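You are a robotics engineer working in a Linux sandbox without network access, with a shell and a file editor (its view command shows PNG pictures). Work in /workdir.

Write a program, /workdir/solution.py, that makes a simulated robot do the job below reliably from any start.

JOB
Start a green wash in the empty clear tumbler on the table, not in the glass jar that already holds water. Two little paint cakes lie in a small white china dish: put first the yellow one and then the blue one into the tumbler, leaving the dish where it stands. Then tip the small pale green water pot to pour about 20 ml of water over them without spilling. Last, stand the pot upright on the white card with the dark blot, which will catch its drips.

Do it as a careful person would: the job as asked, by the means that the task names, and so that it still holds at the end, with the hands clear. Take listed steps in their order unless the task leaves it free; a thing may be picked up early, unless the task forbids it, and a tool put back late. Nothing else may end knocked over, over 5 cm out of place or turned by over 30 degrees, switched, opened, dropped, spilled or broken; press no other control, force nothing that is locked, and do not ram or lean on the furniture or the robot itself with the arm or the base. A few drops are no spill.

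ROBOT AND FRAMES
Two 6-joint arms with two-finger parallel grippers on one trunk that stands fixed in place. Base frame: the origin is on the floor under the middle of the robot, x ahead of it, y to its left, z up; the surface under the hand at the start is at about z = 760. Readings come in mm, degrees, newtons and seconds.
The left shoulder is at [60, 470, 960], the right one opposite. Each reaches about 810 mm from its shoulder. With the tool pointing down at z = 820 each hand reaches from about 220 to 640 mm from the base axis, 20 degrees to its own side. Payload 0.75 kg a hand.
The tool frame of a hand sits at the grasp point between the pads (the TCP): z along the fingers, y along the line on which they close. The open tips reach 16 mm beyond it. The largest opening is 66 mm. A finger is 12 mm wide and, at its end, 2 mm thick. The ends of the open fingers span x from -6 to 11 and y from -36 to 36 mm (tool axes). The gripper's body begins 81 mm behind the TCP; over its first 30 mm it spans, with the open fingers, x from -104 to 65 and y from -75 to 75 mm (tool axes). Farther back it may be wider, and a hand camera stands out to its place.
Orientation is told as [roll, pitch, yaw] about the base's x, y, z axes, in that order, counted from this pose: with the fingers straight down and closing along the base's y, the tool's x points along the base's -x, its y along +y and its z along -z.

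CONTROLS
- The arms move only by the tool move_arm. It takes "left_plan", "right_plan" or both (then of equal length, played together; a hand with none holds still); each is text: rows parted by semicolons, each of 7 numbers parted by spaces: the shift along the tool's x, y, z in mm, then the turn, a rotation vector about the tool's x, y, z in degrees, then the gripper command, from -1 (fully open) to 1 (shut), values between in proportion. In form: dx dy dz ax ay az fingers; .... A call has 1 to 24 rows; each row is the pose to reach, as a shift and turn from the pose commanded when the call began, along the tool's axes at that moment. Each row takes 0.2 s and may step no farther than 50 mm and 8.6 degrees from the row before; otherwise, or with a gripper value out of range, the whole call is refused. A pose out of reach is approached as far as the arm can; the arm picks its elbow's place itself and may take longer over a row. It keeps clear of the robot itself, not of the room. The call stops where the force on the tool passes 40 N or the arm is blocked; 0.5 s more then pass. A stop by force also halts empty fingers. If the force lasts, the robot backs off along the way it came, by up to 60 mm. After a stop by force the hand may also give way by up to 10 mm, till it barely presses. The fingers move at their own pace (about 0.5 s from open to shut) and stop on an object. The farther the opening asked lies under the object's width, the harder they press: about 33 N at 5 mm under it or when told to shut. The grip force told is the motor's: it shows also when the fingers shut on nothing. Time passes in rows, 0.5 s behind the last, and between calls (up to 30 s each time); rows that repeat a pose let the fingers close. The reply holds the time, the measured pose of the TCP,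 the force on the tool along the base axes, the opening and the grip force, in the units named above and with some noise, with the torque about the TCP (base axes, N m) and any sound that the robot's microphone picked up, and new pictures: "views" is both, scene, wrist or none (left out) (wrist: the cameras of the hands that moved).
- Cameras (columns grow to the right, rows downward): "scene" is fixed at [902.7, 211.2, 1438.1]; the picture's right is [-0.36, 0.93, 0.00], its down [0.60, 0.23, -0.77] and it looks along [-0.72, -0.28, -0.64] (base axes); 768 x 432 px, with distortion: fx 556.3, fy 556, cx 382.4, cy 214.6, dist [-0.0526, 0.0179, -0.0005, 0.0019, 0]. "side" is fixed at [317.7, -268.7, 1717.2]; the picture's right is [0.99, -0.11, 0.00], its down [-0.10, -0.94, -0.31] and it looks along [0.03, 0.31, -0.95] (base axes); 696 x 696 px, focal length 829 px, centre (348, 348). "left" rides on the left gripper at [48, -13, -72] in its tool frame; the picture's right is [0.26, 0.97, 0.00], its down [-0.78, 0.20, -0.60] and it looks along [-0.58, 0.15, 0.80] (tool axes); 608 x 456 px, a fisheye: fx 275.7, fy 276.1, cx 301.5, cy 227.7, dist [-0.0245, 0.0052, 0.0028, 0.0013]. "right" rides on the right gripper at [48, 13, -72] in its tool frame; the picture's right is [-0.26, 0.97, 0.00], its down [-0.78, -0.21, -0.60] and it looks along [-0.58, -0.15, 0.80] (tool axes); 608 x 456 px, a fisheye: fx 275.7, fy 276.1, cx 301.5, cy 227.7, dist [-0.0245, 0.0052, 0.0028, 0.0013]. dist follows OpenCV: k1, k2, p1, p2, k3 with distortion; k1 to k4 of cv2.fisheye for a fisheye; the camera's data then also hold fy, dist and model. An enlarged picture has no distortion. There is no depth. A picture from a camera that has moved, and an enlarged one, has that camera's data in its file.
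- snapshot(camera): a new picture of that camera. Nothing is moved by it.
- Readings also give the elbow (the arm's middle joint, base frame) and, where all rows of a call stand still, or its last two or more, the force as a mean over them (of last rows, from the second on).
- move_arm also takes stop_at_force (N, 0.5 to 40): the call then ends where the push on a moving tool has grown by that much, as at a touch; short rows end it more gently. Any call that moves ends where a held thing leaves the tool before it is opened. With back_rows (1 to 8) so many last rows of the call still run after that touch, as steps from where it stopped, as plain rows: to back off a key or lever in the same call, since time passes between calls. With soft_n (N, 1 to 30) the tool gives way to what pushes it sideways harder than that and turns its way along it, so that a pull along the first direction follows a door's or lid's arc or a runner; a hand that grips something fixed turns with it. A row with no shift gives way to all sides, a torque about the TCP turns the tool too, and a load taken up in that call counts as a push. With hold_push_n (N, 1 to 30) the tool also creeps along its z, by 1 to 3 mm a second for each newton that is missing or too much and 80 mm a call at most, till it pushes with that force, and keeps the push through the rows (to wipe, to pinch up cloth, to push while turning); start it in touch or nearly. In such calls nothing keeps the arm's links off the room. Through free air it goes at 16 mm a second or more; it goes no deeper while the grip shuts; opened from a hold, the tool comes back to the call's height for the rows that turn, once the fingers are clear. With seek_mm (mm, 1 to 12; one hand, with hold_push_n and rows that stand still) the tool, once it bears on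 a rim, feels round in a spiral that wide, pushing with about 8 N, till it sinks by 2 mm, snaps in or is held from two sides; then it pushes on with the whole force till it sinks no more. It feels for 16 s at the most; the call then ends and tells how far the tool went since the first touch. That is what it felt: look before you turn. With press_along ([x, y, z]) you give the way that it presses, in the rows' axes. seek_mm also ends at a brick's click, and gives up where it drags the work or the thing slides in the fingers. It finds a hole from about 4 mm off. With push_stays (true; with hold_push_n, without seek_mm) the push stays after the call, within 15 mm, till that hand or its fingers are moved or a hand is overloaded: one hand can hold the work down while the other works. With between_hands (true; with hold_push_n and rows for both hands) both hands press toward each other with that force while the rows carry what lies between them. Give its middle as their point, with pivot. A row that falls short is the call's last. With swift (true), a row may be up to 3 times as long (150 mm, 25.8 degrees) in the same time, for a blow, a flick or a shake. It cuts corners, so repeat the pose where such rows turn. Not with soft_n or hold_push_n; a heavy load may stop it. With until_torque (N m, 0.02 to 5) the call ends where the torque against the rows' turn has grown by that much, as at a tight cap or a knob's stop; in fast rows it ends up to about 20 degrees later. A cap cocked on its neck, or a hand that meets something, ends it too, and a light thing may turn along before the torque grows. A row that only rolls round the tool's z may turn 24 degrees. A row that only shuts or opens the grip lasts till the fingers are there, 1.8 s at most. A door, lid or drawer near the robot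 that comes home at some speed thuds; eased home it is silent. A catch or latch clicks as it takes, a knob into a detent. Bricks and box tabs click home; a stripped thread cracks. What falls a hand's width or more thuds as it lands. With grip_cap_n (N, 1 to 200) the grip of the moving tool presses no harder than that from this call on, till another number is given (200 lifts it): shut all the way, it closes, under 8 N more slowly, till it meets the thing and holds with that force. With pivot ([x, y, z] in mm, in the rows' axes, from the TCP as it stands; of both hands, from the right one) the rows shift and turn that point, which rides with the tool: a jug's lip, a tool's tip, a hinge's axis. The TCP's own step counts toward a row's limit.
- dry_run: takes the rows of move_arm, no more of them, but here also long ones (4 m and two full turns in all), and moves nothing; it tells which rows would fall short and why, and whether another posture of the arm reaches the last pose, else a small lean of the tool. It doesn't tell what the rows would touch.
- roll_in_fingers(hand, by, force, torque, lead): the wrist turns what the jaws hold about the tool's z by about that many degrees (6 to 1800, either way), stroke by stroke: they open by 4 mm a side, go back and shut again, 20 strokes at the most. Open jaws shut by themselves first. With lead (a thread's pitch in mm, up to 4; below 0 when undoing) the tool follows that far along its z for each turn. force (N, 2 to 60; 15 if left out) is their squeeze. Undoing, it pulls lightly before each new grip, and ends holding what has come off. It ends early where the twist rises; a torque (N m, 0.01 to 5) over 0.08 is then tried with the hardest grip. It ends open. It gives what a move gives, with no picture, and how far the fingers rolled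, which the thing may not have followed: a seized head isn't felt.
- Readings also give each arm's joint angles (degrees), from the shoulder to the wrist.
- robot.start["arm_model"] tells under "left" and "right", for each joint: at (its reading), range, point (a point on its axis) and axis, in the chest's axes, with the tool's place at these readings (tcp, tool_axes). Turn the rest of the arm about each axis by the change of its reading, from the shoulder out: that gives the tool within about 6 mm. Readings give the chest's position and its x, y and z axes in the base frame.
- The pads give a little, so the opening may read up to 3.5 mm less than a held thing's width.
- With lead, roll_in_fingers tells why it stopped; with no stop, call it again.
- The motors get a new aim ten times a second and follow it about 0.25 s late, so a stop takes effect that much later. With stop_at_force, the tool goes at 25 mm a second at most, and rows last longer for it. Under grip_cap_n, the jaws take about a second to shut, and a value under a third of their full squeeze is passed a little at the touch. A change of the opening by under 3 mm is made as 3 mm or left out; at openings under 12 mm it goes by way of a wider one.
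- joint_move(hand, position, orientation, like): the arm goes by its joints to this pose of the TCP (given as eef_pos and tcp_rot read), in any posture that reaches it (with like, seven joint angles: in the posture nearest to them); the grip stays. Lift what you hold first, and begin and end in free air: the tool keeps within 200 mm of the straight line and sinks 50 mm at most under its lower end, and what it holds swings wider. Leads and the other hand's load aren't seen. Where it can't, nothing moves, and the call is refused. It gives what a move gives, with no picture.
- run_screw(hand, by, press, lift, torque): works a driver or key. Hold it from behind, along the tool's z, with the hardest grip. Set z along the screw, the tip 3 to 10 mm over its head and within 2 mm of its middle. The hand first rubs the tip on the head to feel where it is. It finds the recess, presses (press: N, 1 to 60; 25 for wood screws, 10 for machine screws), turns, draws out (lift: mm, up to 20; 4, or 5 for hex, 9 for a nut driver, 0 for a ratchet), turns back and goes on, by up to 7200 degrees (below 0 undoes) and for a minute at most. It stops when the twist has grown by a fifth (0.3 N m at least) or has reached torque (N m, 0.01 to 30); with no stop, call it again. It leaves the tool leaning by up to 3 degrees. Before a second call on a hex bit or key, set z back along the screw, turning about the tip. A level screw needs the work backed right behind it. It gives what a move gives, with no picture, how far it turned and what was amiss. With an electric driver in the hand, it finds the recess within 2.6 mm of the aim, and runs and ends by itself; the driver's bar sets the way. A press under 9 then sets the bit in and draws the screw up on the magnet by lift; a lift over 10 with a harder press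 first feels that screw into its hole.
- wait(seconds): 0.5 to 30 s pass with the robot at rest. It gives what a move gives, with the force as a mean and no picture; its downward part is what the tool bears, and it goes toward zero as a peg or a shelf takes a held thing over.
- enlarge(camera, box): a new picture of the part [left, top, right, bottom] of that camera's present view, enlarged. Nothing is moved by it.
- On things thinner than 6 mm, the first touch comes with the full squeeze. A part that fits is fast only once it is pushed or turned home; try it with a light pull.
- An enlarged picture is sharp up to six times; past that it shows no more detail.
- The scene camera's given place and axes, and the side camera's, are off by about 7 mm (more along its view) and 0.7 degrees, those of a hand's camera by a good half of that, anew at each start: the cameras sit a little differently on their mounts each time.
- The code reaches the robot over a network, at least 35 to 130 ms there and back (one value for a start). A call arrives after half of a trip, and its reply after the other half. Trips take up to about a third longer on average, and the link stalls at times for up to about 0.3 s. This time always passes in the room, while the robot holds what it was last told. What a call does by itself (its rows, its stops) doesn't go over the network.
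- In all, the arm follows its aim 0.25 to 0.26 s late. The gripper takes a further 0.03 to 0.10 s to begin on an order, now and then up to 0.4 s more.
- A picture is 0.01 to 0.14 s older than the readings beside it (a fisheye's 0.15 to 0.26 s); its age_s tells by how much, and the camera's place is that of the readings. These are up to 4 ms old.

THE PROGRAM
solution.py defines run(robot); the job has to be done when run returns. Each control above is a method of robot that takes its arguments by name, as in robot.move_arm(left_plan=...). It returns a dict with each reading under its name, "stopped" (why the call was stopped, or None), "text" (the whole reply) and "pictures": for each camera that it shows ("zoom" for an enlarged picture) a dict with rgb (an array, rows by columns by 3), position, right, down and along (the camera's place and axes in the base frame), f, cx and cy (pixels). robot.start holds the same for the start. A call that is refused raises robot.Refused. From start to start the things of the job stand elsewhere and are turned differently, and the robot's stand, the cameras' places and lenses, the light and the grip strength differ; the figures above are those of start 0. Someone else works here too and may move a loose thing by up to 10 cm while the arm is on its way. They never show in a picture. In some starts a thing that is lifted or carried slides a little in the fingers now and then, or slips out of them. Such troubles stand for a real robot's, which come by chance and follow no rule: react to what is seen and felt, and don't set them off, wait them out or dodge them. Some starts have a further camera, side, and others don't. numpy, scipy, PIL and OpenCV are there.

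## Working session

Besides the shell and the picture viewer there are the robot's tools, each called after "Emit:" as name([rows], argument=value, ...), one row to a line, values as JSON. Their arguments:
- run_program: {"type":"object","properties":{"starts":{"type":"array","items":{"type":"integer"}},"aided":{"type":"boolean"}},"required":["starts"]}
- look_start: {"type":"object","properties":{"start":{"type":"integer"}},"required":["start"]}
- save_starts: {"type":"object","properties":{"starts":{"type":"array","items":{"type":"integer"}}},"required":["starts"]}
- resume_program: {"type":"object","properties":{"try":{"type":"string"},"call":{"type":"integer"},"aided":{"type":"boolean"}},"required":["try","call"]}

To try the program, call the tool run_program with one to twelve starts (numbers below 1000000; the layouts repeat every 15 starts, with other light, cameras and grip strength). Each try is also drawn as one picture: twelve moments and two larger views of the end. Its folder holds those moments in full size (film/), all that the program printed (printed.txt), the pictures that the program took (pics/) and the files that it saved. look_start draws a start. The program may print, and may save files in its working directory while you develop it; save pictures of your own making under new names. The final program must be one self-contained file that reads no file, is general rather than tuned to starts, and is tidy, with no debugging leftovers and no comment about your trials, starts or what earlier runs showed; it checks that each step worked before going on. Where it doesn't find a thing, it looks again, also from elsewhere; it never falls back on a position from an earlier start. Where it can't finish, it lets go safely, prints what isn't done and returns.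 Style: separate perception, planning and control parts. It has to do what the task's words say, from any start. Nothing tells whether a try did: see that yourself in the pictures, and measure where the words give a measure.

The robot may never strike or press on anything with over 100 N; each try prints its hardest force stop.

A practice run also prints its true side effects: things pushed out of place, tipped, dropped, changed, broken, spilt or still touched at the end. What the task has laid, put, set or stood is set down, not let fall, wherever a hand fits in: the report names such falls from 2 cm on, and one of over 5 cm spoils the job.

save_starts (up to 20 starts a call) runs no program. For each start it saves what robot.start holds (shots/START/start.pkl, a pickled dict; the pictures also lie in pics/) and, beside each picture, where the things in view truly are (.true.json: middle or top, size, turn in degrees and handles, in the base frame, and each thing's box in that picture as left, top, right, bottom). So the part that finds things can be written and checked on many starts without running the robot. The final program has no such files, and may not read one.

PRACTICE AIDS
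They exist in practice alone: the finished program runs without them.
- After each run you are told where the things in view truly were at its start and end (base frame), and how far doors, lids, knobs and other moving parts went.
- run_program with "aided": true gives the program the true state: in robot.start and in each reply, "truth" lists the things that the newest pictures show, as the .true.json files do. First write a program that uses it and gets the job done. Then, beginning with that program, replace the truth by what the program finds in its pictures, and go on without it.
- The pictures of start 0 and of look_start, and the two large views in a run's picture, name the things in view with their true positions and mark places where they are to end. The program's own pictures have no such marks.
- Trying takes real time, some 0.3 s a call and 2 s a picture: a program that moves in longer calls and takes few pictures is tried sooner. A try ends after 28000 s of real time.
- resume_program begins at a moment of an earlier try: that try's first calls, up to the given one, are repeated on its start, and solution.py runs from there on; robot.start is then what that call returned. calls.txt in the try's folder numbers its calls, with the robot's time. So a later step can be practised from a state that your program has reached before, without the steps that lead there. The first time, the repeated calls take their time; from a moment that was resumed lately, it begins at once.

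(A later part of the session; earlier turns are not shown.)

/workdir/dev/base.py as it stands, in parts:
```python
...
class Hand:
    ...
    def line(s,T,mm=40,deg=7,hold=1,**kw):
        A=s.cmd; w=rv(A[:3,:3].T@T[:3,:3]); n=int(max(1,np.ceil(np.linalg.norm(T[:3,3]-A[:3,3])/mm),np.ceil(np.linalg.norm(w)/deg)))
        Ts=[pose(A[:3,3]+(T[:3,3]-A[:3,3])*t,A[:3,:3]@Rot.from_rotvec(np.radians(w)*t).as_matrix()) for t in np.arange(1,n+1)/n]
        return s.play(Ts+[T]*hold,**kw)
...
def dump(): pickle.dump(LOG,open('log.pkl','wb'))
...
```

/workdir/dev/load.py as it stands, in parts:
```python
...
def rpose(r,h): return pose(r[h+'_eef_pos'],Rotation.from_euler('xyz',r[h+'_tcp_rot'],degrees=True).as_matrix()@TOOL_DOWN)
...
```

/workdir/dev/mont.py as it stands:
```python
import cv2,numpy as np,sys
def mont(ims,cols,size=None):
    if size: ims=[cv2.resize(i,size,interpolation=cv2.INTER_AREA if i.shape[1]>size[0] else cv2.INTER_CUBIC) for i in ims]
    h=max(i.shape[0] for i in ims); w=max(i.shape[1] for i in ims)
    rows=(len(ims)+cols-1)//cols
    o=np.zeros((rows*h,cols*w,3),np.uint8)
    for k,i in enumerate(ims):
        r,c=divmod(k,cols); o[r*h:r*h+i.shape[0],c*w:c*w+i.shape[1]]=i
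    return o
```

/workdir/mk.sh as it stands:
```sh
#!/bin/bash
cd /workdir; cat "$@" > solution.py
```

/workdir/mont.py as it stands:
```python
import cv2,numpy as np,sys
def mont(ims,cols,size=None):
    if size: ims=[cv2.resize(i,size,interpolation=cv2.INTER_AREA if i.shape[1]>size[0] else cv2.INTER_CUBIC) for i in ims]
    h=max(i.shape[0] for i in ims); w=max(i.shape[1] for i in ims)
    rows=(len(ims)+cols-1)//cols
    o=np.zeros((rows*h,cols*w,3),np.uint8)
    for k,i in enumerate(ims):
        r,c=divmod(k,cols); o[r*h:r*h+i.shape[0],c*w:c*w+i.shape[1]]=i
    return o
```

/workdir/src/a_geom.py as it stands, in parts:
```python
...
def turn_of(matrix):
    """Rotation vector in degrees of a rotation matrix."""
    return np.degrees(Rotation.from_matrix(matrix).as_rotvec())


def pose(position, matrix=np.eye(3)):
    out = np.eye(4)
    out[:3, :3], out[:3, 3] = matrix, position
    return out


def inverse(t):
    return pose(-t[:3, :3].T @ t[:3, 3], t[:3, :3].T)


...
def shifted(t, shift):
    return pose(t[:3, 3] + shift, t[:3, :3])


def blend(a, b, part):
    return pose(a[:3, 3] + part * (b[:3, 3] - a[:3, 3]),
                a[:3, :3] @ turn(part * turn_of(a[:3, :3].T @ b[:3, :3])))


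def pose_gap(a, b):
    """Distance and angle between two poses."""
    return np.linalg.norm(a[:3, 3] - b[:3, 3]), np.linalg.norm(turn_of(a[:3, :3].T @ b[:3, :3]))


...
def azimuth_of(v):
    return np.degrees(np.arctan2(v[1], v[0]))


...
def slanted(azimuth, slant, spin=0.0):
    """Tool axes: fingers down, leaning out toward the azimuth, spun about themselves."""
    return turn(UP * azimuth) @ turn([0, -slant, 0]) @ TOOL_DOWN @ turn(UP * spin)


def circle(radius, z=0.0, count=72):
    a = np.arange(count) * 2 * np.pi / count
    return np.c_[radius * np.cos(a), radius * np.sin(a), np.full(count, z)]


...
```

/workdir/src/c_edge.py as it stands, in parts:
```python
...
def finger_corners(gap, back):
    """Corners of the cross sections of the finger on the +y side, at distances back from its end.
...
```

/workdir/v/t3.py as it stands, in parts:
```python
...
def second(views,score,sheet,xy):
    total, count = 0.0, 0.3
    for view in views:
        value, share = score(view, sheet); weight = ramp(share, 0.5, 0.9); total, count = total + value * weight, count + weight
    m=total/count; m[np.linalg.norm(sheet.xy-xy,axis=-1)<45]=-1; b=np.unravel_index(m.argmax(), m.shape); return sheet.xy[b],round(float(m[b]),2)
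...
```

View /workdir/v/a.png

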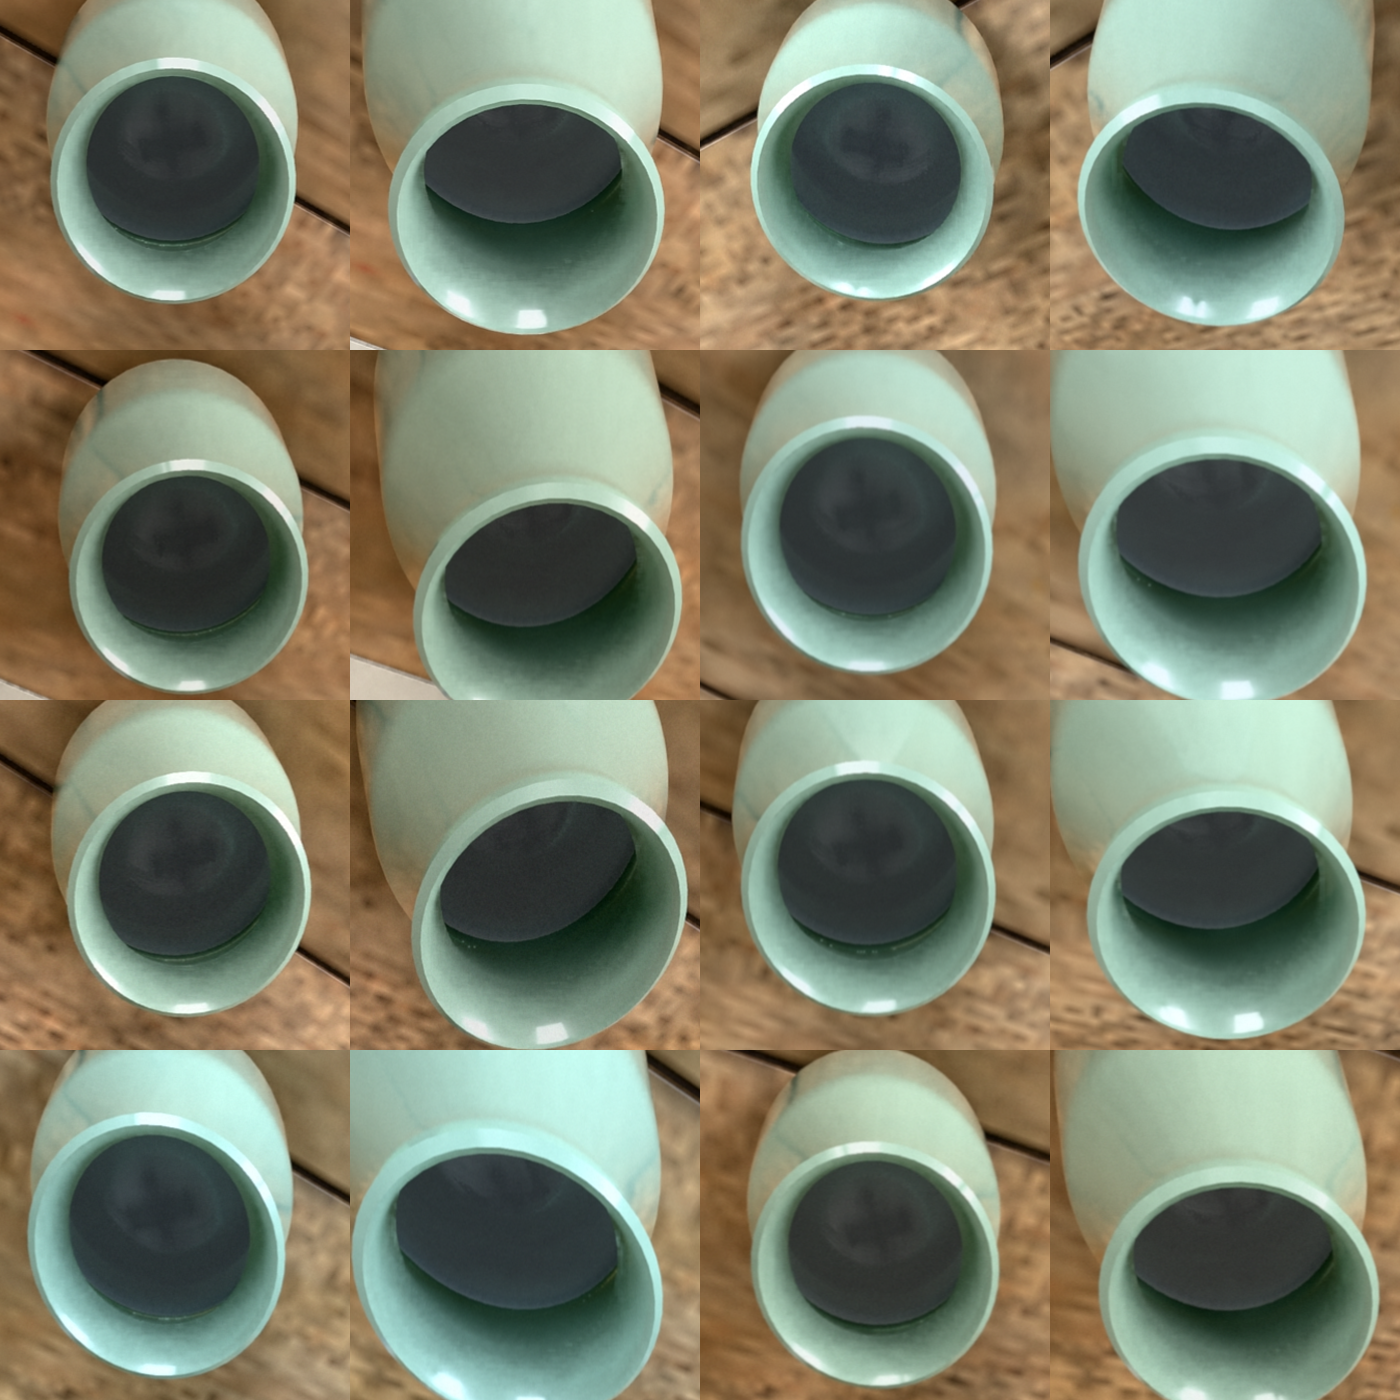

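```bash
cd /workdir; python - <<'E'
import pickle,numpy as np
for s in (0,3,8,17):
    d=pickle.load(open(f'shots/{s}/start.pkl','rb'))
    print(s,d['chest position'],d['chest axes'],d['left_tcp_rot'],d['right_tcp_rot'],d['left_eef_pos'],d['left_joint angles'])
print(d['arm_model']['left']); print(d['arm_model']['right']['axis']); print(d.keys())
print([s for s in range(20) if 'side' not in pickle.load(open(f'shots/{s}/start.pkl','rb'))['pictures']])
E
```

```text
0 [-0.0, -0.0, 960.1] [[1.0, 0.0, 0.0], [0.0, 1.0, 0.0], [0.0, 0.0, 1.0]] [0.6, 0.3, 0.0] [-0.6, 0.2, 0.0] [267.5, 113.1, 1090.6] [59.8, 11.7, 0.0, 69.0, 0.0, 100.0, 59.7]
3 [0.0, -0.1, 959.9] [[1.0, 0.0, 0.0], [0.0, 1.0, 0.0], [0.0, 0.0, 1.0]] [0.0, 0.3, 0.0] [0.1, 0.6, 0.3] [340.7, 491.7, 1126.6] [-4.4, -13.3, 0.0, 91.6, 0.0, 102.1, -4.4]
8 [0.0, 0.0, 959.8] [[1.0, -0.0002, 0.0], [0.0002, 1.0, 0.0], [0.0, 0.0, 1.0]] [0.5, 0.3, -0.1] [-0.6, 0.3, 0.1] [266.4, 115.7, 1082.6] [59.8, 10.8, 0.0, 71.7, 0.0, 98.1, 59.7]
17 [0.0, 0.0, 959.8] [[1.0, 0.0, 0.0], [0.0, 1.0, 0.0], [0.0, 0.0, 1.0]] [0.5, 0.3, 0.0] [-0.6, 0.3, 0.1] [265.4, 117.5, 1110.8] [59.8, 11.5, 0.0, 65.3, 0.0, 103.8, 59.7]
{'at': [59.77, 11.49, 0.0, 65.29, 0.02, 103.82, 59.68], 'range': [[-175.0, 175.0], [-104.0, 70.0], [0.0, 0.0], [2.0, 178.0], [-175.0, 175.0], [-105.0, 126.0], [-175.0, 175.0]], 'point': [[60.0, 470.0, -48.1], [60.0, 470.0, 0.0], [60.0, 470.0, 0.0], [119.5, 367.9, 282.1], [217.5, 199.7, 327.8], [266.5, 115.6, 350.7], [265.9, 116.5, 246.0]], 'axis': [[0.0, 0.0, -1.0], [0.8641, 0.5034, 0.0], [0.0, 0.0, 0.0], [0.8641, 0.5034, 0.0], [-0.4901, 0.8412, -0.2286], [0.8641, 0.5033, -0.0003], [0.0056, -0.009, 0.9999]], 'slides': [False, False, False, False, False, False, False], 'tcp': [265.5, 117.4, 151.0], 'tool_axes': [[-1.0, 0.0008, 0.0048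], [0.0009, 1.0, 0.009], [-0.0048, 0.009, -0.9999]]}
[[0.0, 0.0, 1.0], [-0.866, 0.5, 0.0], [0.0, 0.0, 0.0], [-0.866, 0.5, 0.0], [0.4901, 0.849, 0.1975], [-0.8661, 0.4999, 0.0003], [-0.0061, -0.01, -0.9999]]
dict_keys(['stopped', 'text', 'clock', 'left_eef_pos', 'left_tcp_rot', 'left_wrist_force', 'left_ft_torque', 'left_finger_gap', 'left_gripper_force', 'left_joint angles', 'left_elbow', 'right_eef_pos', 'right_tcp_rot', 'right_wrist_force', 'right_ft_torque', 'right_finger_gap', 'right_gripper_force', 'right_joint angles', 'right_elbow', 'chest position', 'chest axes', 'pictures', 'arm_model'])
[]
```

```bash
cd /workdir; cat > src/h_arm.py <<'E'
# ======================================================================================
# Planning: the arm and the hand
# ======================================================================================

UPPER_ARM, ELBOW_SET, FOREARM, HAND_LENGTH = 305.85, 11.23, 300.0, 199.7
JOINT_LOW = np.array([-170.0, -95.0, 27.0, -165.0, -98.0, -170.0])
JOINT_HIGH = np.array([170.0, 66.0, 160.0, 165.0, 118.0, 170.0])


def about_y(angle):
    c, s = np.cos(np.radians(angle)), np.sin(np.radians(angle))
    return np.array([[c, 0, s], [0, 1, 0], [-s, 0, c]])


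def about_z(angle):
    c, s = np.cos(np.radians(angle)), np.sin(np.radians(angle))
    return np.array([[c, -s, 0], [s, c, 0], [0, 0, 1]])


class Linkage:
    """Kinematics of one arm. Joints: waist, shoulder, elbow, forearm roll, wrist pitch, wrist roll."""

    def __init__(self, start, side):
        model = start["arm_model"][side]
        self.shoulder = np.add(start["chest position"], model["point"][1])
        mirror = np.sign(model["axis"][0][2])
        self.signs = np.array([mirror, 1, 1, mirror, 1, mirror])

    def from_reading(self, angles):
        return np.delete(angles, 2) * self.signs

    def wrist(self, q):
        reach = (about_y(q[1] + ELBOW_SET) @ UP) * UPPER_ARM + (about_y(q[1] + q[2]) @ UP) * FOREARM
        return self.shoulder + about_z(q[0]) @ reach

    def tool(self, q):
        axes = about_z(q[0]) @ about_y(q[1] + q[2]) @ about_z(q[3]) @ about_y(q[4]) @ about_z(q[5])
        return pose(self.wrist(q) + HAND_LENGTH * axes[:, 2], axes)

    def postures(self, tool, margin=0.0):
        """The joint angles, elbow up, that give a tool pose: none, one or two sets."""
        reach = tool[:3, 3] - HAND_LENGTH * tool[:3, 2] - self.shoulder
        cosine = (reach @ reach - UPPER_ARM ** 2 - FOREARM ** 2) / (2 * UPPER_ARM * FOREARM)
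        if abs(cosine) >= 1:
            return []
        bend = np.arccos(cosine)
        upper = (np.arctan2(np.hypot(reach[0], reach[1]), reach[2])
                 - np.arctan2(FOREARM * np.sin(bend), UPPER_ARM + FOREARM * cosine))
        arm = np.array([azimuth_of(reach), np.degrees(upper) - ELBOW_SET, np.degrees(bend) + ELBOW_SET])
        m = (about_z(arm[0]) @ about_y(arm[1] + arm[2])).T @ tool[:3, :3]
        wrists = [np.degrees([np.arctan2(s * m[1, 2], s * m[0, 2]), s * np.arccos(np.clip(m[2, 2], -1, 1)),
                              np.arctan2(s * m[2, 1], -s * m[2, 0])]) for s in (1, -1)]
        sets = [np.concatenate([arm, wrist]) for wrist in wrists]
        return [q for q in sets if np.all(q > JOINT_LOW + margin) and np.all(q < JOINT_HIGH - margin)]

    def joints(self, tool, like, margin=0.0):
        """The posture for a tool pose that is nearest to the given one, or None."""
        return min(self.postures(tool, margin), key=lambda q: np.abs(q - like).sum(), default=None)

    def trace(self, tools, like, margin=0.0):
        """Postures along closely spaced tool poses, or None where the arm cannot follow them smoothly."""
        path = []
        for tool in tools:
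            q = self.joints(tool, like, margin)
            if q is None or np.abs(q - like).max() > 35:
                return None
            path.append(like := q)
        return np.array(path)

    def radial(self, point):
        """Azimuth of a point as seen from the shoulder."""
        return azimuth_of(np.asarray(point)[:2] - self.shoulder[:2])

    def distance(self, point):
        return np.linalg.norm(np.asarray(point)[:2] - self.shoulder[:2])


def straight(a, b, step=8.0):
    """Poses along the straight way from a to b, without a."""
    distance, angle = pose_gap(a, b)
    count = int(max(distance / step, angle / 3)) + 1
    return [blend(a, b, k / count) for k in range(1, count + 1)]


def box_points(low, high, step):
    """Points on the faces of a box."""
    axes = [np.linspace(a, b, int(np.ceil((b - a) / step)) + 1) for a, b in zip(low, high)]
    points = np.stack(np.meshgrid(*axes), -1).reshape(-1, 3)
    return points[np.any((points == low) | (points == high), axis=1)]


BODY = np.vstack([box_points(low, high, 12) for low, high in (
    ((-30, -75, -115), (30, 75, -81)),
    ((-104, -30, -150), (-30, 30, -81)),
    ((30, -35, -110), (65, 35, -62)),
    ((-45, -45, -200), (45, 45, -115)))])


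def finger_points(gap, back):
    """Points on the outside of both fingers, at the given distances from their ends."""
    corners = finger_corners(gap, back)
    following = np.roll(corners, 1, axis=1)
    points = np.vstack([corners + part * (following - corners) for part in (0, 0.25, 0.5, 0.75)]).reshape(-1, 3)
    return np.vstack([points, points * [1, -1, 1]])


def hand_points(gap):
    return np.vstack([finger_points(gap, np.arange(0, 97, 6)), BODY])

E
cat > src/k_ctrl.py <<'E'
# ======================================================================================
# Control
# ======================================================================================

ROW_MM, ROW_DEGREES, MOST_ROWS = 48.0, 8.2, 24


class Servo:
    """Brings one soft-jointed arm to joint angles, as its motors read them.

    A joint stands still till its command leads it by some angle. These leads, one for each
    direction, are learnt from every move and added to the commands.
    """

    def __init__(self, robot, side):
        self.robot, self.side = robot, side
        self.linkage = Linkage(robot.start, side)
        self.reading = robot.start
        self.gap = FULL_GAP
        self.command = self.joints
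        self.leads = self.usual_leads(self.command)

    def read(self, name):
        return self.reading[f"{self.side}_{name}"]

    @property
    def read_pose(self):
        axes = Rotation.from_euler("xyz", self.read("tcp_rot"), degrees=True).as_matrix() @ TOOL_DOWN
        return pose(self.read("eef_pos"), axes)

    @property
    def joints(self):
        rough = self.linkage.from_reading(self.read("joint angles"))
        fine = self.linkage.joints(self.read_pose, rough, margin=-15)
        return fine if fine is not None and np.abs(fine - rough).max() < 1 else rough

    def usual_leads(self, q):
        """Leads for moving down and up in angle; the shoulder's depend on how far the arm is stretched."""
        stretch = self.linkage.distance(self.linkage.wrist(q))
        half = np.array([0.15, 0.3 + 0.00178 * stretch, 0.29, 0.25, 0.3, 0.18])
        middle = np.array([0, 1.6 - 0.0048 * stretch, 0, 0, 0, 0])
        return np.array([middle - half, middle + half])

    def send(self, commands, **options):
        """Plays joint commands as one call. Returns whether it ran to its end."""
        origin, rows = inverse(self.linkage.tool(self.command)), []
        for q in commands:
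            step = origin @ self.linkage.tool(q)
            numbers = [*step[:3, 3], *turn_of(step[:3, :3]), 1 - 2 * self.gap / FULL_GAP]
            rows.append(" ".join(f"{n:.3f}" for n in numbers))
        self.reading = self.robot.move_arm(**{f"{self.side}_plan": ";".join(rows)}, **options)
        self.command = self.joints + self.leads.mean(0) if self.reading["stopped"] else np.array(commands[-1])
        return not self.reading["stopped"]

    def with_leads(self, path):
        """The commands under which the joints follow a path from where they stand."""
        drift = self.leads - self.usual_leads(self.joints)
        commands, lead, anchor = [], self.command - self.joints, self.joints
        way = np.zeros(6)
        for q in path:
            moved = np.abs(q - anchor) > 0.02
            way, anchor = np.where(moved, np.sign(q - anchor), way), np.where(moved, q, anchor)
            down, up = self.usual_leads(q) + drift
            lead = np.select([way > 0, way < 0], [up, down], (up + down) / 2)
            commands.append(q + lead)
        return commands, way

    def learn(self, before, way):
        """Updates the leads from where the joints have come to rest."""
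        now = self.joints
        self.leads = self.leads + self.usual_leads(now) - self.usual_leads(before)
        for j in np.flatnonzero(way):
            end, lead, travel = int(way[j] > 0), self.command[j] - now[j], now[j] - before[j]
            if abs(travel) > 2:
                self.leads[:, j] += lead - self.leads[end, j]
            else:
                self.leads[end, j] = lead

    def follow(self, path, pace=200.0, turn_pace=35.0, **options):
        """Moves through joint waypoints, starting and ending softly. Paces are the highest speeds a second."""
        path = np.vstack([self.joints, path])
        path = np.vstack([np.linspace(a, b, int(np.abs(b - a).max() / 2) + 1, endpoint=False)
                          for a, b in zip(path, path[1:])] + [path[-1]])
        tools = [self.linkage.tool(q) for q in path]
        gaps = np.array([pose_gap(a, b) for a, b in zip(tools, tools[1:])])
        seconds = np.maximum(np.max(gaps / [pace, turn_pace], axis=1), np.abs(np.diff(path, axis=0)).max(1) / 60)
        clock = np.r_[0, np.cumsum(seconds + 1e-6)]
        rows = max(2, int(np.ceil(1.5 * clock[-1] / 0.2)))
        calls = -(-rows // (MOST_ROWS - 4))
        part = np.linspace(0, 1, -(-rows // calls) + 1)[1:]
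        for call in range(calls):
            times = (call + part * part * (3 - 2 * part)) * clock[-1] / calls
            before = self.joints
            commands, way = self.with_leads(np.array([np.interp(times, clock, q) for q in path.T]).T)
            if not self.send(self.within_limits(commands + commands[-1:]), **options):
                return False
            self.learn(before, way)
        return True

    def within_limits(self, commands):
        """The commands, with rows put in where a step would be too long."""
        rows = [self.command]
        for q in commands:
            distance, angle = pose_gap(self.linkage.tool(rows[-1]), self.linkage.tool(q))
            rows.extend(np.linspace(rows[-1], q, int(max(distance / ROW_MM, angle / ROW_DEGREES)) + 2)[1:])
        return rows[1:]

    def relax(self, rows=1, **options):
        """Takes the strain off the joints, so that they don't creep on."""
        return self.send(self.within_limits([self.joints + self.leads.mean(0)] * rows), **options)

E
cat > dev/e6.py <<'E'
def run(robot):
    np.set_printoptions(suppress=True,precision=2,linewidth=200)
    S=Servo(robot,'left'); K=S.linkage
    def show(tag,T):
        P=S.read_pose; print(tag,'dp',T[:3,3]-P[:3,3],'ang %.2f'%pose_gap(T,P)[1],'dq',K.joints(T,S.joints)-S.joints,'lead',S.command-S.joints)
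    def go(T,line=False,pace=200):
        path=K.trace(straight(S.read_pose,T),S.joints) if line else [K.joints(T,S.joints)]
        S.follow(path,pace); show('go',T)
        for i in range(2):
            S.follow([K.joints(T,S.joints)]); show(' fix',T)
    for p,sl in(([330,300,1060],0),([420,200,900],5),([480,50,930],20)):
        T=pose(p,slanted(K.radial(p),sl)); go(T)
        S.reading=robot.wait(seconds=3); show(' wait',T)
        S.relax(); show(' relax',T)
        S.reading=robot.wait(seconds=10); show(' wait',T)
        go(shifted(T,[0,0,-40]),True,60)
        print('leads',S.leads.ravel())
E
./mk.sh src/*.py dev/e6.py; python -c "
exec(open('dev/load.py').read())
for s in (0,3):
  d=pickle.load(open(f'shots/{s}/start.pkl','rb'))
  for h in('left','right'):
    K=Linkage(d,h); q=K.from_reading(d[h+'_joint angles']); print(pose_gap(K.tool(q),rpose(d,h)),K.joints(rpose(d,h),q)-q)
"
```

```text
(np.float64(0.20067926927072516), np.float64(0.11171992582343723)) [-0.05 -0.01  0.01  0.04 -0.03 -0.14]
(np.float64(0.3248691580318403), np.float64(0.03774668637258012)) [ 0.03  0.05 -0.02 -0.03 -0.01  0.02]
(np.float64(0.31149297873328285), np.float64(0.10347626449595089)) [ 0.02 -0.03  0.04  0.02 -0.12  0.03]
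(np.float64(0.4101288100069158), np.float64(0.13551192946142263)) [-0.02 -0.11  0.07 -0.   -0.05  0.07]
```

Emit:
run_program(starts=[0,7])

```text
start 0: the program ran to its end; ended at 72 s after 27 calls; force stops 0; side effects: none; picture: runs/008_start0/film.png
truly, at the start (base frame, mm): lemon yellow cake middle [420.0, 201.0, 768.0], turned -90.0 degrees; spare rinsing glass middle [483.0, -3.0, 806.0], turned 97.0 degrees; cobalt blue cake middle [430.0, 190.0, 776.0], turned -92.0 degrees; celadon water pot middle [471.0, -132.0, 787.0], turned 164.0 degrees; blotted card middle [375.0, -214.0, 761.0], turned 96.0 degrees; china tinting dish middle [425.0, 200.0, 772.0], turned -90.0 degrees
truly, at the end (base frame, mm): lemon yellow cake middle [420.0, 201.0, 768.0], turned -90.0 degrees; spare rinsing glass middle [483.0, -3.0, 806.0], turned 97.0 degrees; cobalt blue cake middle [430.0, 190.0, 776.0], turned -92.0 degrees; celadon water pot middle [471.0, -132.0, 787.0], turned 164.0 degrees; blotted card middle [375.0, -214.0, 761.0], turned 96.0 degrees; china tinting dish middle [425.0, 200.0, 772.0], turned -90.0 degrees; slate inkstone middle [692.0, 15.0, 770.0], turned -90.0 degrees; quill pen middle [584.0, 239.0, 763.0], turned -91.0 degrees; brown pencil stub middle [596.0, 233.0, 762.0], turned -92.0 degrees; gilt ink stick middle [674.0, 154.0, 764.0], turned -90.0 degrees; fine red brush middle [609.0, 239.0, 761.0], turned -91.0 degrees; trial card middle [607.0, -135.0, 761.0], turned -94.0 degrees; right ribbon tab middle [678.0, 166.0, 763.0], turned to -1.0 degrees (shut 0.0, open 50.0); dip pen middle [625.0, 228.0, 764.0], turned -90.0 degrees; gamboge lump middle [686.0, 220.0, 776.0], turned -90.0 degrees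; slant palette middle [676.0, 233.0, 772.0], turned -90.0 degrees
truly, parts that move: right ribbon tab turns from 0 (shut) to 50 (open) degrees: -1 at the start, -1 to -1 on the way, -1 at the end
5  0.45 -0.31 -0.36]
 fix dp [ 0.2  0.1 -1. ] ang 0.33 dq [ 0.1   0.24 -0.07 -0.1   0.13  0.01] lead [-0.03 -0.77  0.08  0.55  0.03 -0.54]
leads [-0.41 -0.77 -0.35  0.45 -0.31 -0.54 -0.03  0.74  0.08  0.55  0.13 -0.36]
go dp [ 0.6  1.3 -1.9] ang 0.15 dq [ 0.14  0.04  0.35  0.09 -0.48  0.17] lead [-0.27  0.43 -0.    0.54 -0.8  -0.28]
 fix dp [-1.3  0.  -0.2] ang 0.32 dq [-0.15  0.01  0.01  0.12  0.28 -0.14] lead [-0.04  0.44  0.43  0.67 -0.51 -0.49]
 fix dp [-0.9  0.2  0.1] ang 0.36 dq [ 0.    0.02 -0.07 -0.13  0.35  0.24] lead [-0.27 -0.5   0.14  0.54 -0.   -0.3 ]
 wait dp [-0.3  0.5  0.2] ang 0.24 dq [ 0.08  0.01 -0.06 -0.13  0.26  0.21] lead [-0.19 -0.52  0.15  0.54 -0.09 -0.33]
 relax dp [-0.2  0.5  0.2] ang 0.24 dq [ 0.09  0.02 -0.09 -0.13  0.27  0.22] lead [-0.14 -0.51  0.19  0.54 -0.25 -0.39]
 wait dp [0.2 0.4 0. ] ang 0.30 dq [ 0.15  0.1  -0.17 -0.25  0.27  0.35] lead [-0.08 -0.43  0.11  0.42 -0.25 -0.26]
go dp [-0.3  1.  -0.8] ang 0.51 dq [ 0.13  0.21 -0.2  -0.14  0.5   0.18] lead [ 0.09  0.65  0.23  0.41 -0.02 -0.32]
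 fix dp [ 2.4 -0.9  1.9] ang 0.60 dq [ 0.09 -0.11 -0.21 -0.01 -0.29  0.07] lead [ 0.18  0.54 -0.41  0.4   0.21 -0.25]
 fix dp [-1.2  0.2 -1.4] ang 0.16 dq [-0.08 -0.1   0.48  0.02 -0.48 -0.22] lead [ 0.1  -1.38  0.06  0.49 -0.5  -0.47]
leads [-0.27 -1.38  0.06  0.4  -0.5  -0.3   0.1   0.53  0.23  0.54  0.21 -0.47]
go dp [ 2.5 -2.1  2.4] ang 0.45 dq [ 0.11  0.39 -1.07 -0.27  0.27  0.23] lead [-0.16  0.65 -1.    0.27  0.48 -0.07]
 fix dp [-0.8 -0.5 -0.8] ang 0.52 dq [ 0.   -0.33  0.82 -0.3  -0.9   0.33] lead [ 0.21  0.32 -0.18  0.1  -0.42 -0.14]
 fix dp [-1.4  0.4 -1.8] ang 0.30 dq [-0.08 -0.32  0.94  0.03 -0.72  0.2 ] lead [-0.05 -1.92  0.11  0.13 -0.94  0.06]
 wait dp [-2.4  1.  -3.9] ang 0.36 dq [-0.14 -0.3   1.23  0.17 -0.74  0.07] lead [-0.12 -1.9   0.4   0.27 -0.96 -0.07]
 relax dp [-3.1  2.5 -4.9] ang 0.85 dq [-0.08 -0.19  1.09  0.14 -0.1   0.14] lead [ 0.09 -0.69 -0.18  0.17 -0.05  0.06]
 wait dp [-3.5  2.1 -5.7] ang 0.98 dq [-0.13 -0.09  1.04  0.12 -0.05  0.2 ] lead [ 0.04 -0.59 -0.23  0.15  0.    0.12]
go dp [-2.3  2.6 -3. ] ang 0.72 dq [-0.03 -0.14  0.67  0.18  0.16 -0.22] lead [-0.19  0.18  0.78  0.45 -0.78 -0.16]
 fix dp [ 1.6 -0.7  3.2] ang 0.46 dq [ 0.12 -0.09 -0.37 -0.21  0.06  0.05] lead [-0.07 -2.01  0.41  0.24 -0.19 -0.03]
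 fix dp [ 1.3 -1.1  2.9] ang 0.41 dq [ 0.03 -0.06 -0.37 -0.05  0.03  0.15] lead [ 0.24 -2.07  0.12  0.08 -0.16 -0.01]
leads [-0.07 -2.07  0.12  0.08 -0.78 -0.03  0.24  0.19  0.41  0.24 -0.16 -0.01]

start 7: the program ran to its end; ended at 72 s after 27 calls; force stops 0; side effects: none; picture: runs/008_start7/film.png
truly, at the start (base frame, mm): lemon yellow cake middle [420.0, 201.0, 768.0], turned -90.0 degrees; spare rinsing glass middle [484.0, 50.0, 806.0], turned -140.0 degrees; cobalt blue cake middle [430.0, 190.0, 776.0], turned -92.0 degrees; celadon water pot middle [489.0, -167.0, 787.0], turned -155.0 degrees; blotted card middle [320.0, -171.0, 761.0], turned -129.0 degrees; china tinting dish middle [425.0, 200.0, 772.0], turned -90.0 degrees; trial card middle [600.0, -135.0, 761.0], turned -94.0 degrees; quill pen middle [584.0, 239.0, 763.0], turned -91.0 degrees; embosser lever middle [617.0, -410.0, 969.0], turned to -0.0 degrees (shut 0.0, open 50.0); brown pencil stub middle [596.0, 233.0, 762.0], turned -92.0 degrees; fine red brush middle [609.0, 239.0, 761.0], turned -91.0 degrees; dip pen middle [625.0, 228.0, 764.0], turned -90.0 degrees
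truly, at the end (base frame, mm): lemon yellow cake middle [420.0, 201.0, 768.0], turned -90.0 degrees; spare rinsing glass middle [484.0, 50.0, 806.0], turned -140.0 degrees; cobalt blue cake middle [430.0, 190.0, 776.0], turned -92.0 degrees; celadon water pot middle [489.0, -167.0, 787.0], turned -155.0 degrees; blotted card middle [320.0, -171.0, 761.0], turned -129.0 degrees; china tinting dish middle [425.0, 200.0, 772.0], turned -90.0 degrees; slate inkstone middle [685.0, 15.0, 770.0], turned -90.0 degrees; quill pen middle [584.0, 239.0, 763.0], turned -91.0 degrees; brown pencil stub middle [596.0, 233.0, 762.0], turned -92.0 degrees; trial card middle [600.0, -135.0, 761.0], turned -94.0 degrees; gilt ink stick middle [674.0, 154.0, 764.0], turned -90.0 degrees; fine red brush middle [609.0, 239.0, 761.0], turned -91.0 degrees; right ribbon tab middle [678.0, 166.0, 763.0], turned to -1.0 degrees (shut 0.0, open 50.0); dip pen middle [625.0, 228.0, 764.0], turned -90.0 degrees; gamboge lump middle [686.0, 220.0, 776.0], turned -90.0 degrees; slant palette middle [676.0, 233.0, 772.0], turned -90.0 degrees
truly, parts that move: embosser lever turns from 0 (shut) to 50 (open) degrees: -0 at the start, -0 to -0 on the way, -0 at the end; right ribbon tab turns from 0 (shut) to 50 (open) degrees: -1 at the start, -1 to -1 on the way, -1 at the end
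   0.15  0.57 -0.05]
 fix dp [ 1.1  1.  -0.6] ang 0.50 dq [ 0.01  0.02  0.09  0.4  -0.22 -0.34] lead [-0.27  0.9  -0.02  0.55  0.02 -0.39]
leads [-0.35 -0.82 -0.7   0.55  0.02 -0.36 -0.27  0.9  -0.02  0.45  0.57 -0.39]
go dp [-0.3  1.9 -2.5] ang 0.10 dq [ 0.18 -0.11  0.7  -0.02 -0.69  0.17] lead [-0.17  0.45 -0.01  0.43 -0.67 -0.2 ]
 fix dp [0.  1.6 0.6] ang 0.30 dq [ 0.17 -0.04 -0.08 -0.02  0.42  0.16] lead [ 0.08 -1.71  0.59  0.48 -0.25 -0.23]
 fix dp [-1.2  0.6 -1.3] ang 0.50 dq [-0.03  0.16 -0.01  0.01  0.35 -0.05] lead [ 0.05 -1.55 -0.02  0.5   0.24 -0.28]
 wait dp [-1.3  0.5 -2.6] ang 0.61 dq [-0.05  0.31  0.01 -0.    0.28  0.04] lead [ 0.03 -1.4   0.    0.49  0.16 -0.19]
 relax dp [-1.3  0.4 -2.8] ang 0.61 dq [-0.06  0.34  0.01 -0.    0.25  0.03] lead [-0.07 -0.52  0.29  0.49 -0.03 -0.25]
 wait dp [-1.   0.  -2.9] ang 0.61 dq [-0.08  0.43 -0.11 -0.    0.28  0.01] lead [-0.09 -0.43  0.17  0.5  -0.   -0.27]
go dp [ 0.7  0.2 -1. ] ang 0.24 dq [ 0.07  0.22 -0.15  0.02  0.03 -0.16] lead [-0.1   0.67  0.44  0.51 -0.22 -0.39]
 fix dp [ 0.9 -0.1  0.1] ang 0.24 dq [ 0.05  0.06 -0.12  0.02 -0.04 -0.17] lead [ 0.1   0.73 -0.3   0.51  0.23 -0.37]
 fix dp [-0.1  0.2  0.9] ang 0.24 dq [ 0.   -0.17  0.09  0.02 -0.02 -0.22] lead [ 0.1   0.56 -0.2   0.52 -0.24 -0.59]
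leads [-0.1  -1.35 -0.2   0.55 -0.24 -0.59  0.1   0.56  0.44  0.43  0.23 -0.28]
go dp [-0.2 -2.  -1.6] ang 0.43 dq [-0.12  0.29 -0.18 -0.12 -0.21  0.33] lead [-0.22  0.57 -0.38  0.32  0.02 -0.25]
 fix dp [-0.8  1.2 -0.3] ang 0.11 dq [ 0.07 -0.33  0.65 -0.15 -0.31  0.15] lead [-0.15  0.24  0.27  0.41 -0.76 -0.13]
 fix dp [-2.3  1.7  0.1] ang 0.59 dq [ 0.07 -0.31  0.42 -0.38  0.39  0.26] lead [ 0.06 -1.98  0.68  0.03 -0.37  0.13]
 wait dp [-2.2  1.6 -0.8] ang 0.67 dq [ 0.07 -0.17  0.32 -0.38  0.45  0.26] lead [ 0.06 -1.84  0.58  0.03 -0.31  0.13]
 relax dp [-2.3  1.6 -0.8] ang 0.67 dq [ 0.06 -0.19  0.35 -0.37  0.44  0.25] lead [-0.05 -0.89  0.5   0.18 -0.19 -0.07]
 wait dp [-2.   1.2 -1. ] ang 0.59 dq [ 0.05 -0.14  0.32 -0.37  0.32  0.24] lead [-0.06 -0.84  0.47  0.18 -0.31 -0.08]
go dp [ 0.2  0.2 -1.6] ang 0.44 dq [ 0.08  0.36 -0.42 -0.21  0.47  0.31] lead [ 0.14  0.59  0.26 -0.18  0.09  0.44]
 fix dp [ 1.8 -0.8  3. ] ang 0.78 dq [ 0.   -0.23 -0.01  0.23 -0.46 -0.4 ] lead [ 0.14  0.36 -0.17  0.06  0.03  0.04]
 fix dp [-0.1 -1.   2.1] ang 0.27 dq [-0.03 -0.12 -0.16 -0.16  0.07  0.17] lead [-0.04 -2.1  -0.11  0.16  0.17 -0.09]
leads [-0.15 -2.1  -0.17  0.06  0.17 -0.09  0.14  0.36  0.26  0.16  0.03  0.04]
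```

```bash
cd /workdir; cat > dev/e7.py <<'E'
import pickle
def run(robot):
    S=Servo(robot,'left'); K=S.linkage; log=[]
    def rec(tag): log.append((tag,S.reading['clock'],S.command.copy(),S.joints,K.from_reading(S.read('joint angles')),S.read_pose))
    p=[425,200,860]; T=pose(p,slanted(K.radial(p),8,-30)); S.follow([K.joints(T,S.joints)]); rec('go')
    for i in range(6): S.reading=robot.wait(seconds=.5); rec('w')
    st=np.array([.08,.2,.12,.12,.12,.1])
    for n,sg in((10,1),(22,-1),(22,1)):
        for i in range(n): S.send([S.command+sg*st]); rec('s')
        for i in range(6): S.reading=robot.wait(seconds=1); rec('w')
    for sg in(-1,1,-1,1):
        S.send([S.command+sg*st*18]); rec('b')
        for i in range(6): S.reading=robot.wait(seconds=.5); rec('w')
    pickle.dump(log,open('log.pkl','wb'))
E
./mk.sh src/*.py dev/e7.py
```

```text
(no output)
```

Emit:
run_program(starts=[0])

```text
start 0: the program crashed; ended at 81 s after 80 calls; force stops 0; side effects: none; picture: runs/009_start0/film.png
truly, at the start (base frame, mm): lemon yellow cake middle [420.0, 201.0, 768.0], turned -90.0 degrees; spare rinsing glass middle [483.0, -3.0, 806.0], turned 97.0 degrees; cobalt blue cake middle [430.0, 190.0, 776.0], turned -92.0 degrees; celadon water pot middle [471.0, -132.0, 787.0], turned 164.0 degrees; blotted card middle [375.0, -214.0, 761.0], turned 96.0 degrees; china tinting dish middle [425.0, 200.0, 772.0], turned -90.0 degrees
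truly, at the end (base frame, mm): lemon yellow cake middle [420.0, 201.0, 768.0], turned -90.0 degrees; spare rinsing glass middle [483.0, -3.0, 806.0], turned 97.0 degrees; cobalt blue cake middle [430.0, 190.0, 776.0], turned -92.0 degrees; celadon water pot middle [471.0, -132.0, 787.0], turned 164.0 degrees; blotted card middle [375.0, -214.0, 761.0], turned 96.0 degrees; china tinting dish middle [425.0, 200.0, 772.0], turned -90.0 degrees; quill pen middle [584.0, 239.0, 763.0], turned -91.0 degrees; brown pencil stub middle [596.0, 233.0, 762.0], turned -92.0 degrees; fine red brush middle [609.0, 239.0, 761.0], turned -91.0 degrees; dip pen middle [625.0, 228.0, 764.0], turned -90.0 degrees; slant palette middle [676.0, 233.0, 772.0], turned -90.0 degrees; wooden cover middle [675.0, 231.0, 763.0], turned -90.0 degrees; gilt ink stick middle [674.0, 154.0, 764.0], turned -90.0 degrees; right ribbon tab middle [678.0, 166.0, 763.0], turned to -1.0 degrees (shut 0.0, open 50.0); gamboge lump middle [686.0, 220.0, 776.0], turned -90.0 degrees; natural sponge middle [675.0, 325.0, 779.0]
truly, parts that move: right ribbon tab turns from 0 (shut) to 50 (open) degrees: -1 at the start, -1 to -1 on the way, -1 at the end
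Traceback (most recent call last):
  File "solution.py", line 845, in run
    S.send([S.command+sg*st*18]); rec('b')
    ~~~~~~^^^^^^^^^^^^^^^^^^^^^^
  File "solution.py", line 773, in send
    self.reading = self.robot.move_arm(**{f"{self.side}_plan": ";".join(rows)}, **options)
                   ~~~~~~~~~~~~~~~~~~~^^^^^^^^^^^^^^^^^^^^^^^^^^^^^^^^^^^^^^^^^^^^^^^^^^^^
Refused: row 1 steps farther than a row can; nothing moved
```

```bash
cd /workdir; cat > v/p1.py <<'E'
import pickle,numpy as np,sys
try:
    import matplotlib; matplotlib.use('Agg'); import matplotlib.pyplot as plt; print('mpl')
except Exception as e: print(e)
E
python v/p1.py; cat > dev/plot.py <<'E'
import cv2,numpy as np
COL=[(200,0,0),(0,140,0),(0,0,220),(200,120,0),(150,0,150),(0,140,140),(90,90,90),(0,0,0)]
def plot(series,title='',size=(520,300),dots=True,equal=False):
    w,h=size; im=np.full((h,w,3),255,np.uint8)
    X=np.concatenate([np.asarray(s[0],float) for s in series]);Y=np.concatenate([np.asarray(s[1],float) for s in series])
    x0,x1,y0,y1=np.nanmin(X),np.nanmax(X)+1e-9,np.nanmin(Y),np.nanmax(Y)+1e-9
    sx,sy=(w-60)/(x1-x0),(h-45)/(y1-y0)
    if equal: sx=sy=min(sx,sy)
    f=lambda x,y:(int(50+(x-x0)*sx),int(h-25-(y-y0)*sy))
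    def ticks(a,b):
        s=10**np.floor(np.log10((b-a)/4)); s*=[k for k in(1,2,5,10) if (b-a)/(s*k)<=10][0]; return np.arange(np.ceil(a/s),np.floor(b/s)+1)*s
    for t in ticks(x0,x1): cv2.line(im,f(t,y0),f(t,y1),(225,)*3); cv2.putText(im,'%g'%round(t,4),(f(t,y0)[0]-10,h-8),0,.35,(0,0,0),1,16)
    for t in ticks(y0,y1): cv2.line(im,f(x0,t),f(x1,t),(225,)*3); cv2.putText(im,'%g'%round(t,4),(2,f(x0,t)[1]+4),0,.35,(0,0,0),1,16)
    for k,s in enumerate(series):
        P=[f(x,y) for x,y in zip(s[0],s[1]) if np.isfinite(x+y)]; c=COL[k%8]
        if len(s)<3 or '-' in s[2]: cv2.polylines(im,[np.array(P,np.int32)],False,c,1,16)
        if dots:
            for p in P: cv2.circle(im,p,2 if len(P)<300 else 1,c,-1,16)
    cv2.putText(im,title,(55,13),0,.45,(0,0,0),1,16); return im
E
echo "from plot import plot" >> dev/load.py
cat > v/p1.py <<'E'
exec(open('/workdir/dev/load.py').read())
L=pickle.load(open(sorted(glob.glob('runs/*_start0/log.pkl'))[-1],'rb'))
t=[l[1] for l in L]; c=np.array([l[2] for l in L]); q=np.array([l[3] for l in L]); r=np.array([l[4] for l in L])
cv2.imwrite('v/a.png',mont([plot([(t,c[:,j]),(t,q[:,j]),(t,r[:,j],'.')],str(j),(760,330)) for j in range(6)],2)[...,::-1])
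E
python v/p1.py
```

```text
No module named 'matplotlib'Traceback (most recent call last):
  File "/workdir/v/p1.py", line 3, in <module>
    t=[l[1] for l in L]; c=np.array([l[2] for l in L]); q=np.array([l[3] for l in L]); r=np.array([l[4] for l in L])
       ~^^^
KeyError: 1
```

View /workdir/v/a.png

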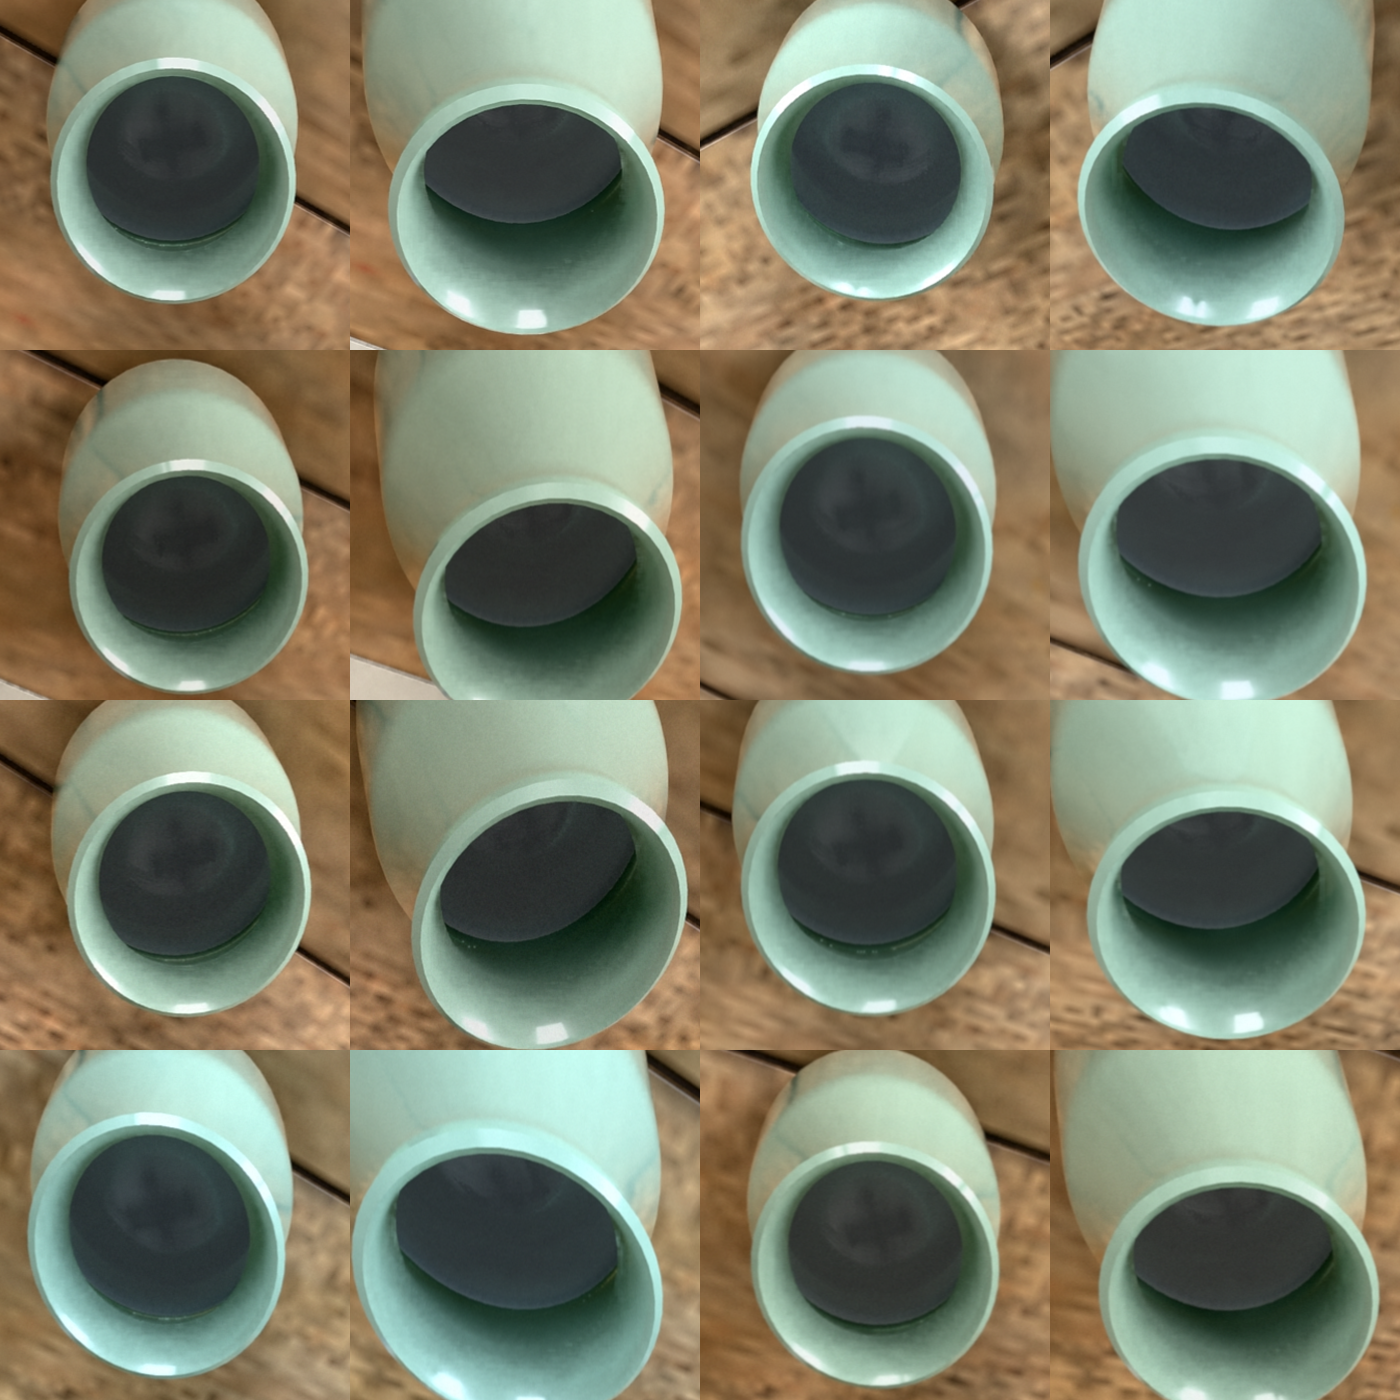

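```bash
cd /workdir; sed -i 's/S.send(\[S.command+sg\*st\*18\])/S.send(S.within_limits([S.command+sg*st*18]))/' dev/e7.py; ./mk.sh src/*.py dev/e7.py
```

```text
(no output)
```

Emit:
run_program(starts=[0])

```text
start 0: the program ran to its end; ended at 111 s after 107 calls; force stops 0; side effects: none; picture: runs/010_start0/film.png
truly, at the start (base frame, mm): lemon yellow cake middle [420.0, 201.0, 768.0], turned -90.0 degrees; spare rinsing glass middle [483.0, -3.0, 806.0], turned 97.0 degrees; cobalt blue cake middle [430.0, 190.0, 776.0], turned -92.0 degrees; celadon water pot middle [471.0, -132.0, 787.0], turned 164.0 degrees; blotted card middle [375.0, -214.0, 761.0], turned 96.0 degrees; china tinting dish middle [425.0, 200.0, 772.0], turned -90.0 degrees
truly, at the end (base frame, mm): lemon yellow cake middle [420.0, 201.0, 768.0], turned -90.0 degrees; spare rinsing glass middle [483.0, -3.0, 806.0], turned 97.0 degrees; cobalt blue cake middle [430.0, 190.0, 776.0], turned -92.0 degrees; celadon water pot middle [471.0, -132.0, 787.0], turned 164.0 degrees; blotted card middle [375.0, -214.0, 761.0], turned 96.0 degrees; china tinting dish middle [425.0, 200.0, 772.0], turned -90.0 degrees; quill pen middle [584.0, 239.0, 763.0], turned -91.0 degrees; brown pencil stub middle [596.0, 233.0, 762.0], turned -92.0 degrees; fine red brush middle [609.0, 239.0, 761.0], turned -91.0 degrees; dip pen middle [625.0, 228.0, 764.0], turned -90.0 degrees; slant palette middle [676.0, 233.0, 772.0], turned -90.0 degrees; wooden cover middle [675.0, 231.0, 763.0], turned -90.0 degrees; gilt ink stick middle [674.0, 154.0, 764.0], turned -90.0 degrees; right ribbon tab middle [678.0, 166.0, 763.0], turned to -1.0 degrees (shut 0.0, open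 50.0); gamboge lump middle [686.0, 220.0, 776.0], turned -90.0 degrees; natural sponge middle [675.0, 325.0, 779.0]
truly, parts that move: right ribbon tab turns from 0 (shut) to 50 (open) degrees: -1 at the start, -1 to -1 on the way, -1 at the end
```

```bash
cd /workdir; python v/p1.py
```

```text
(no output)
```

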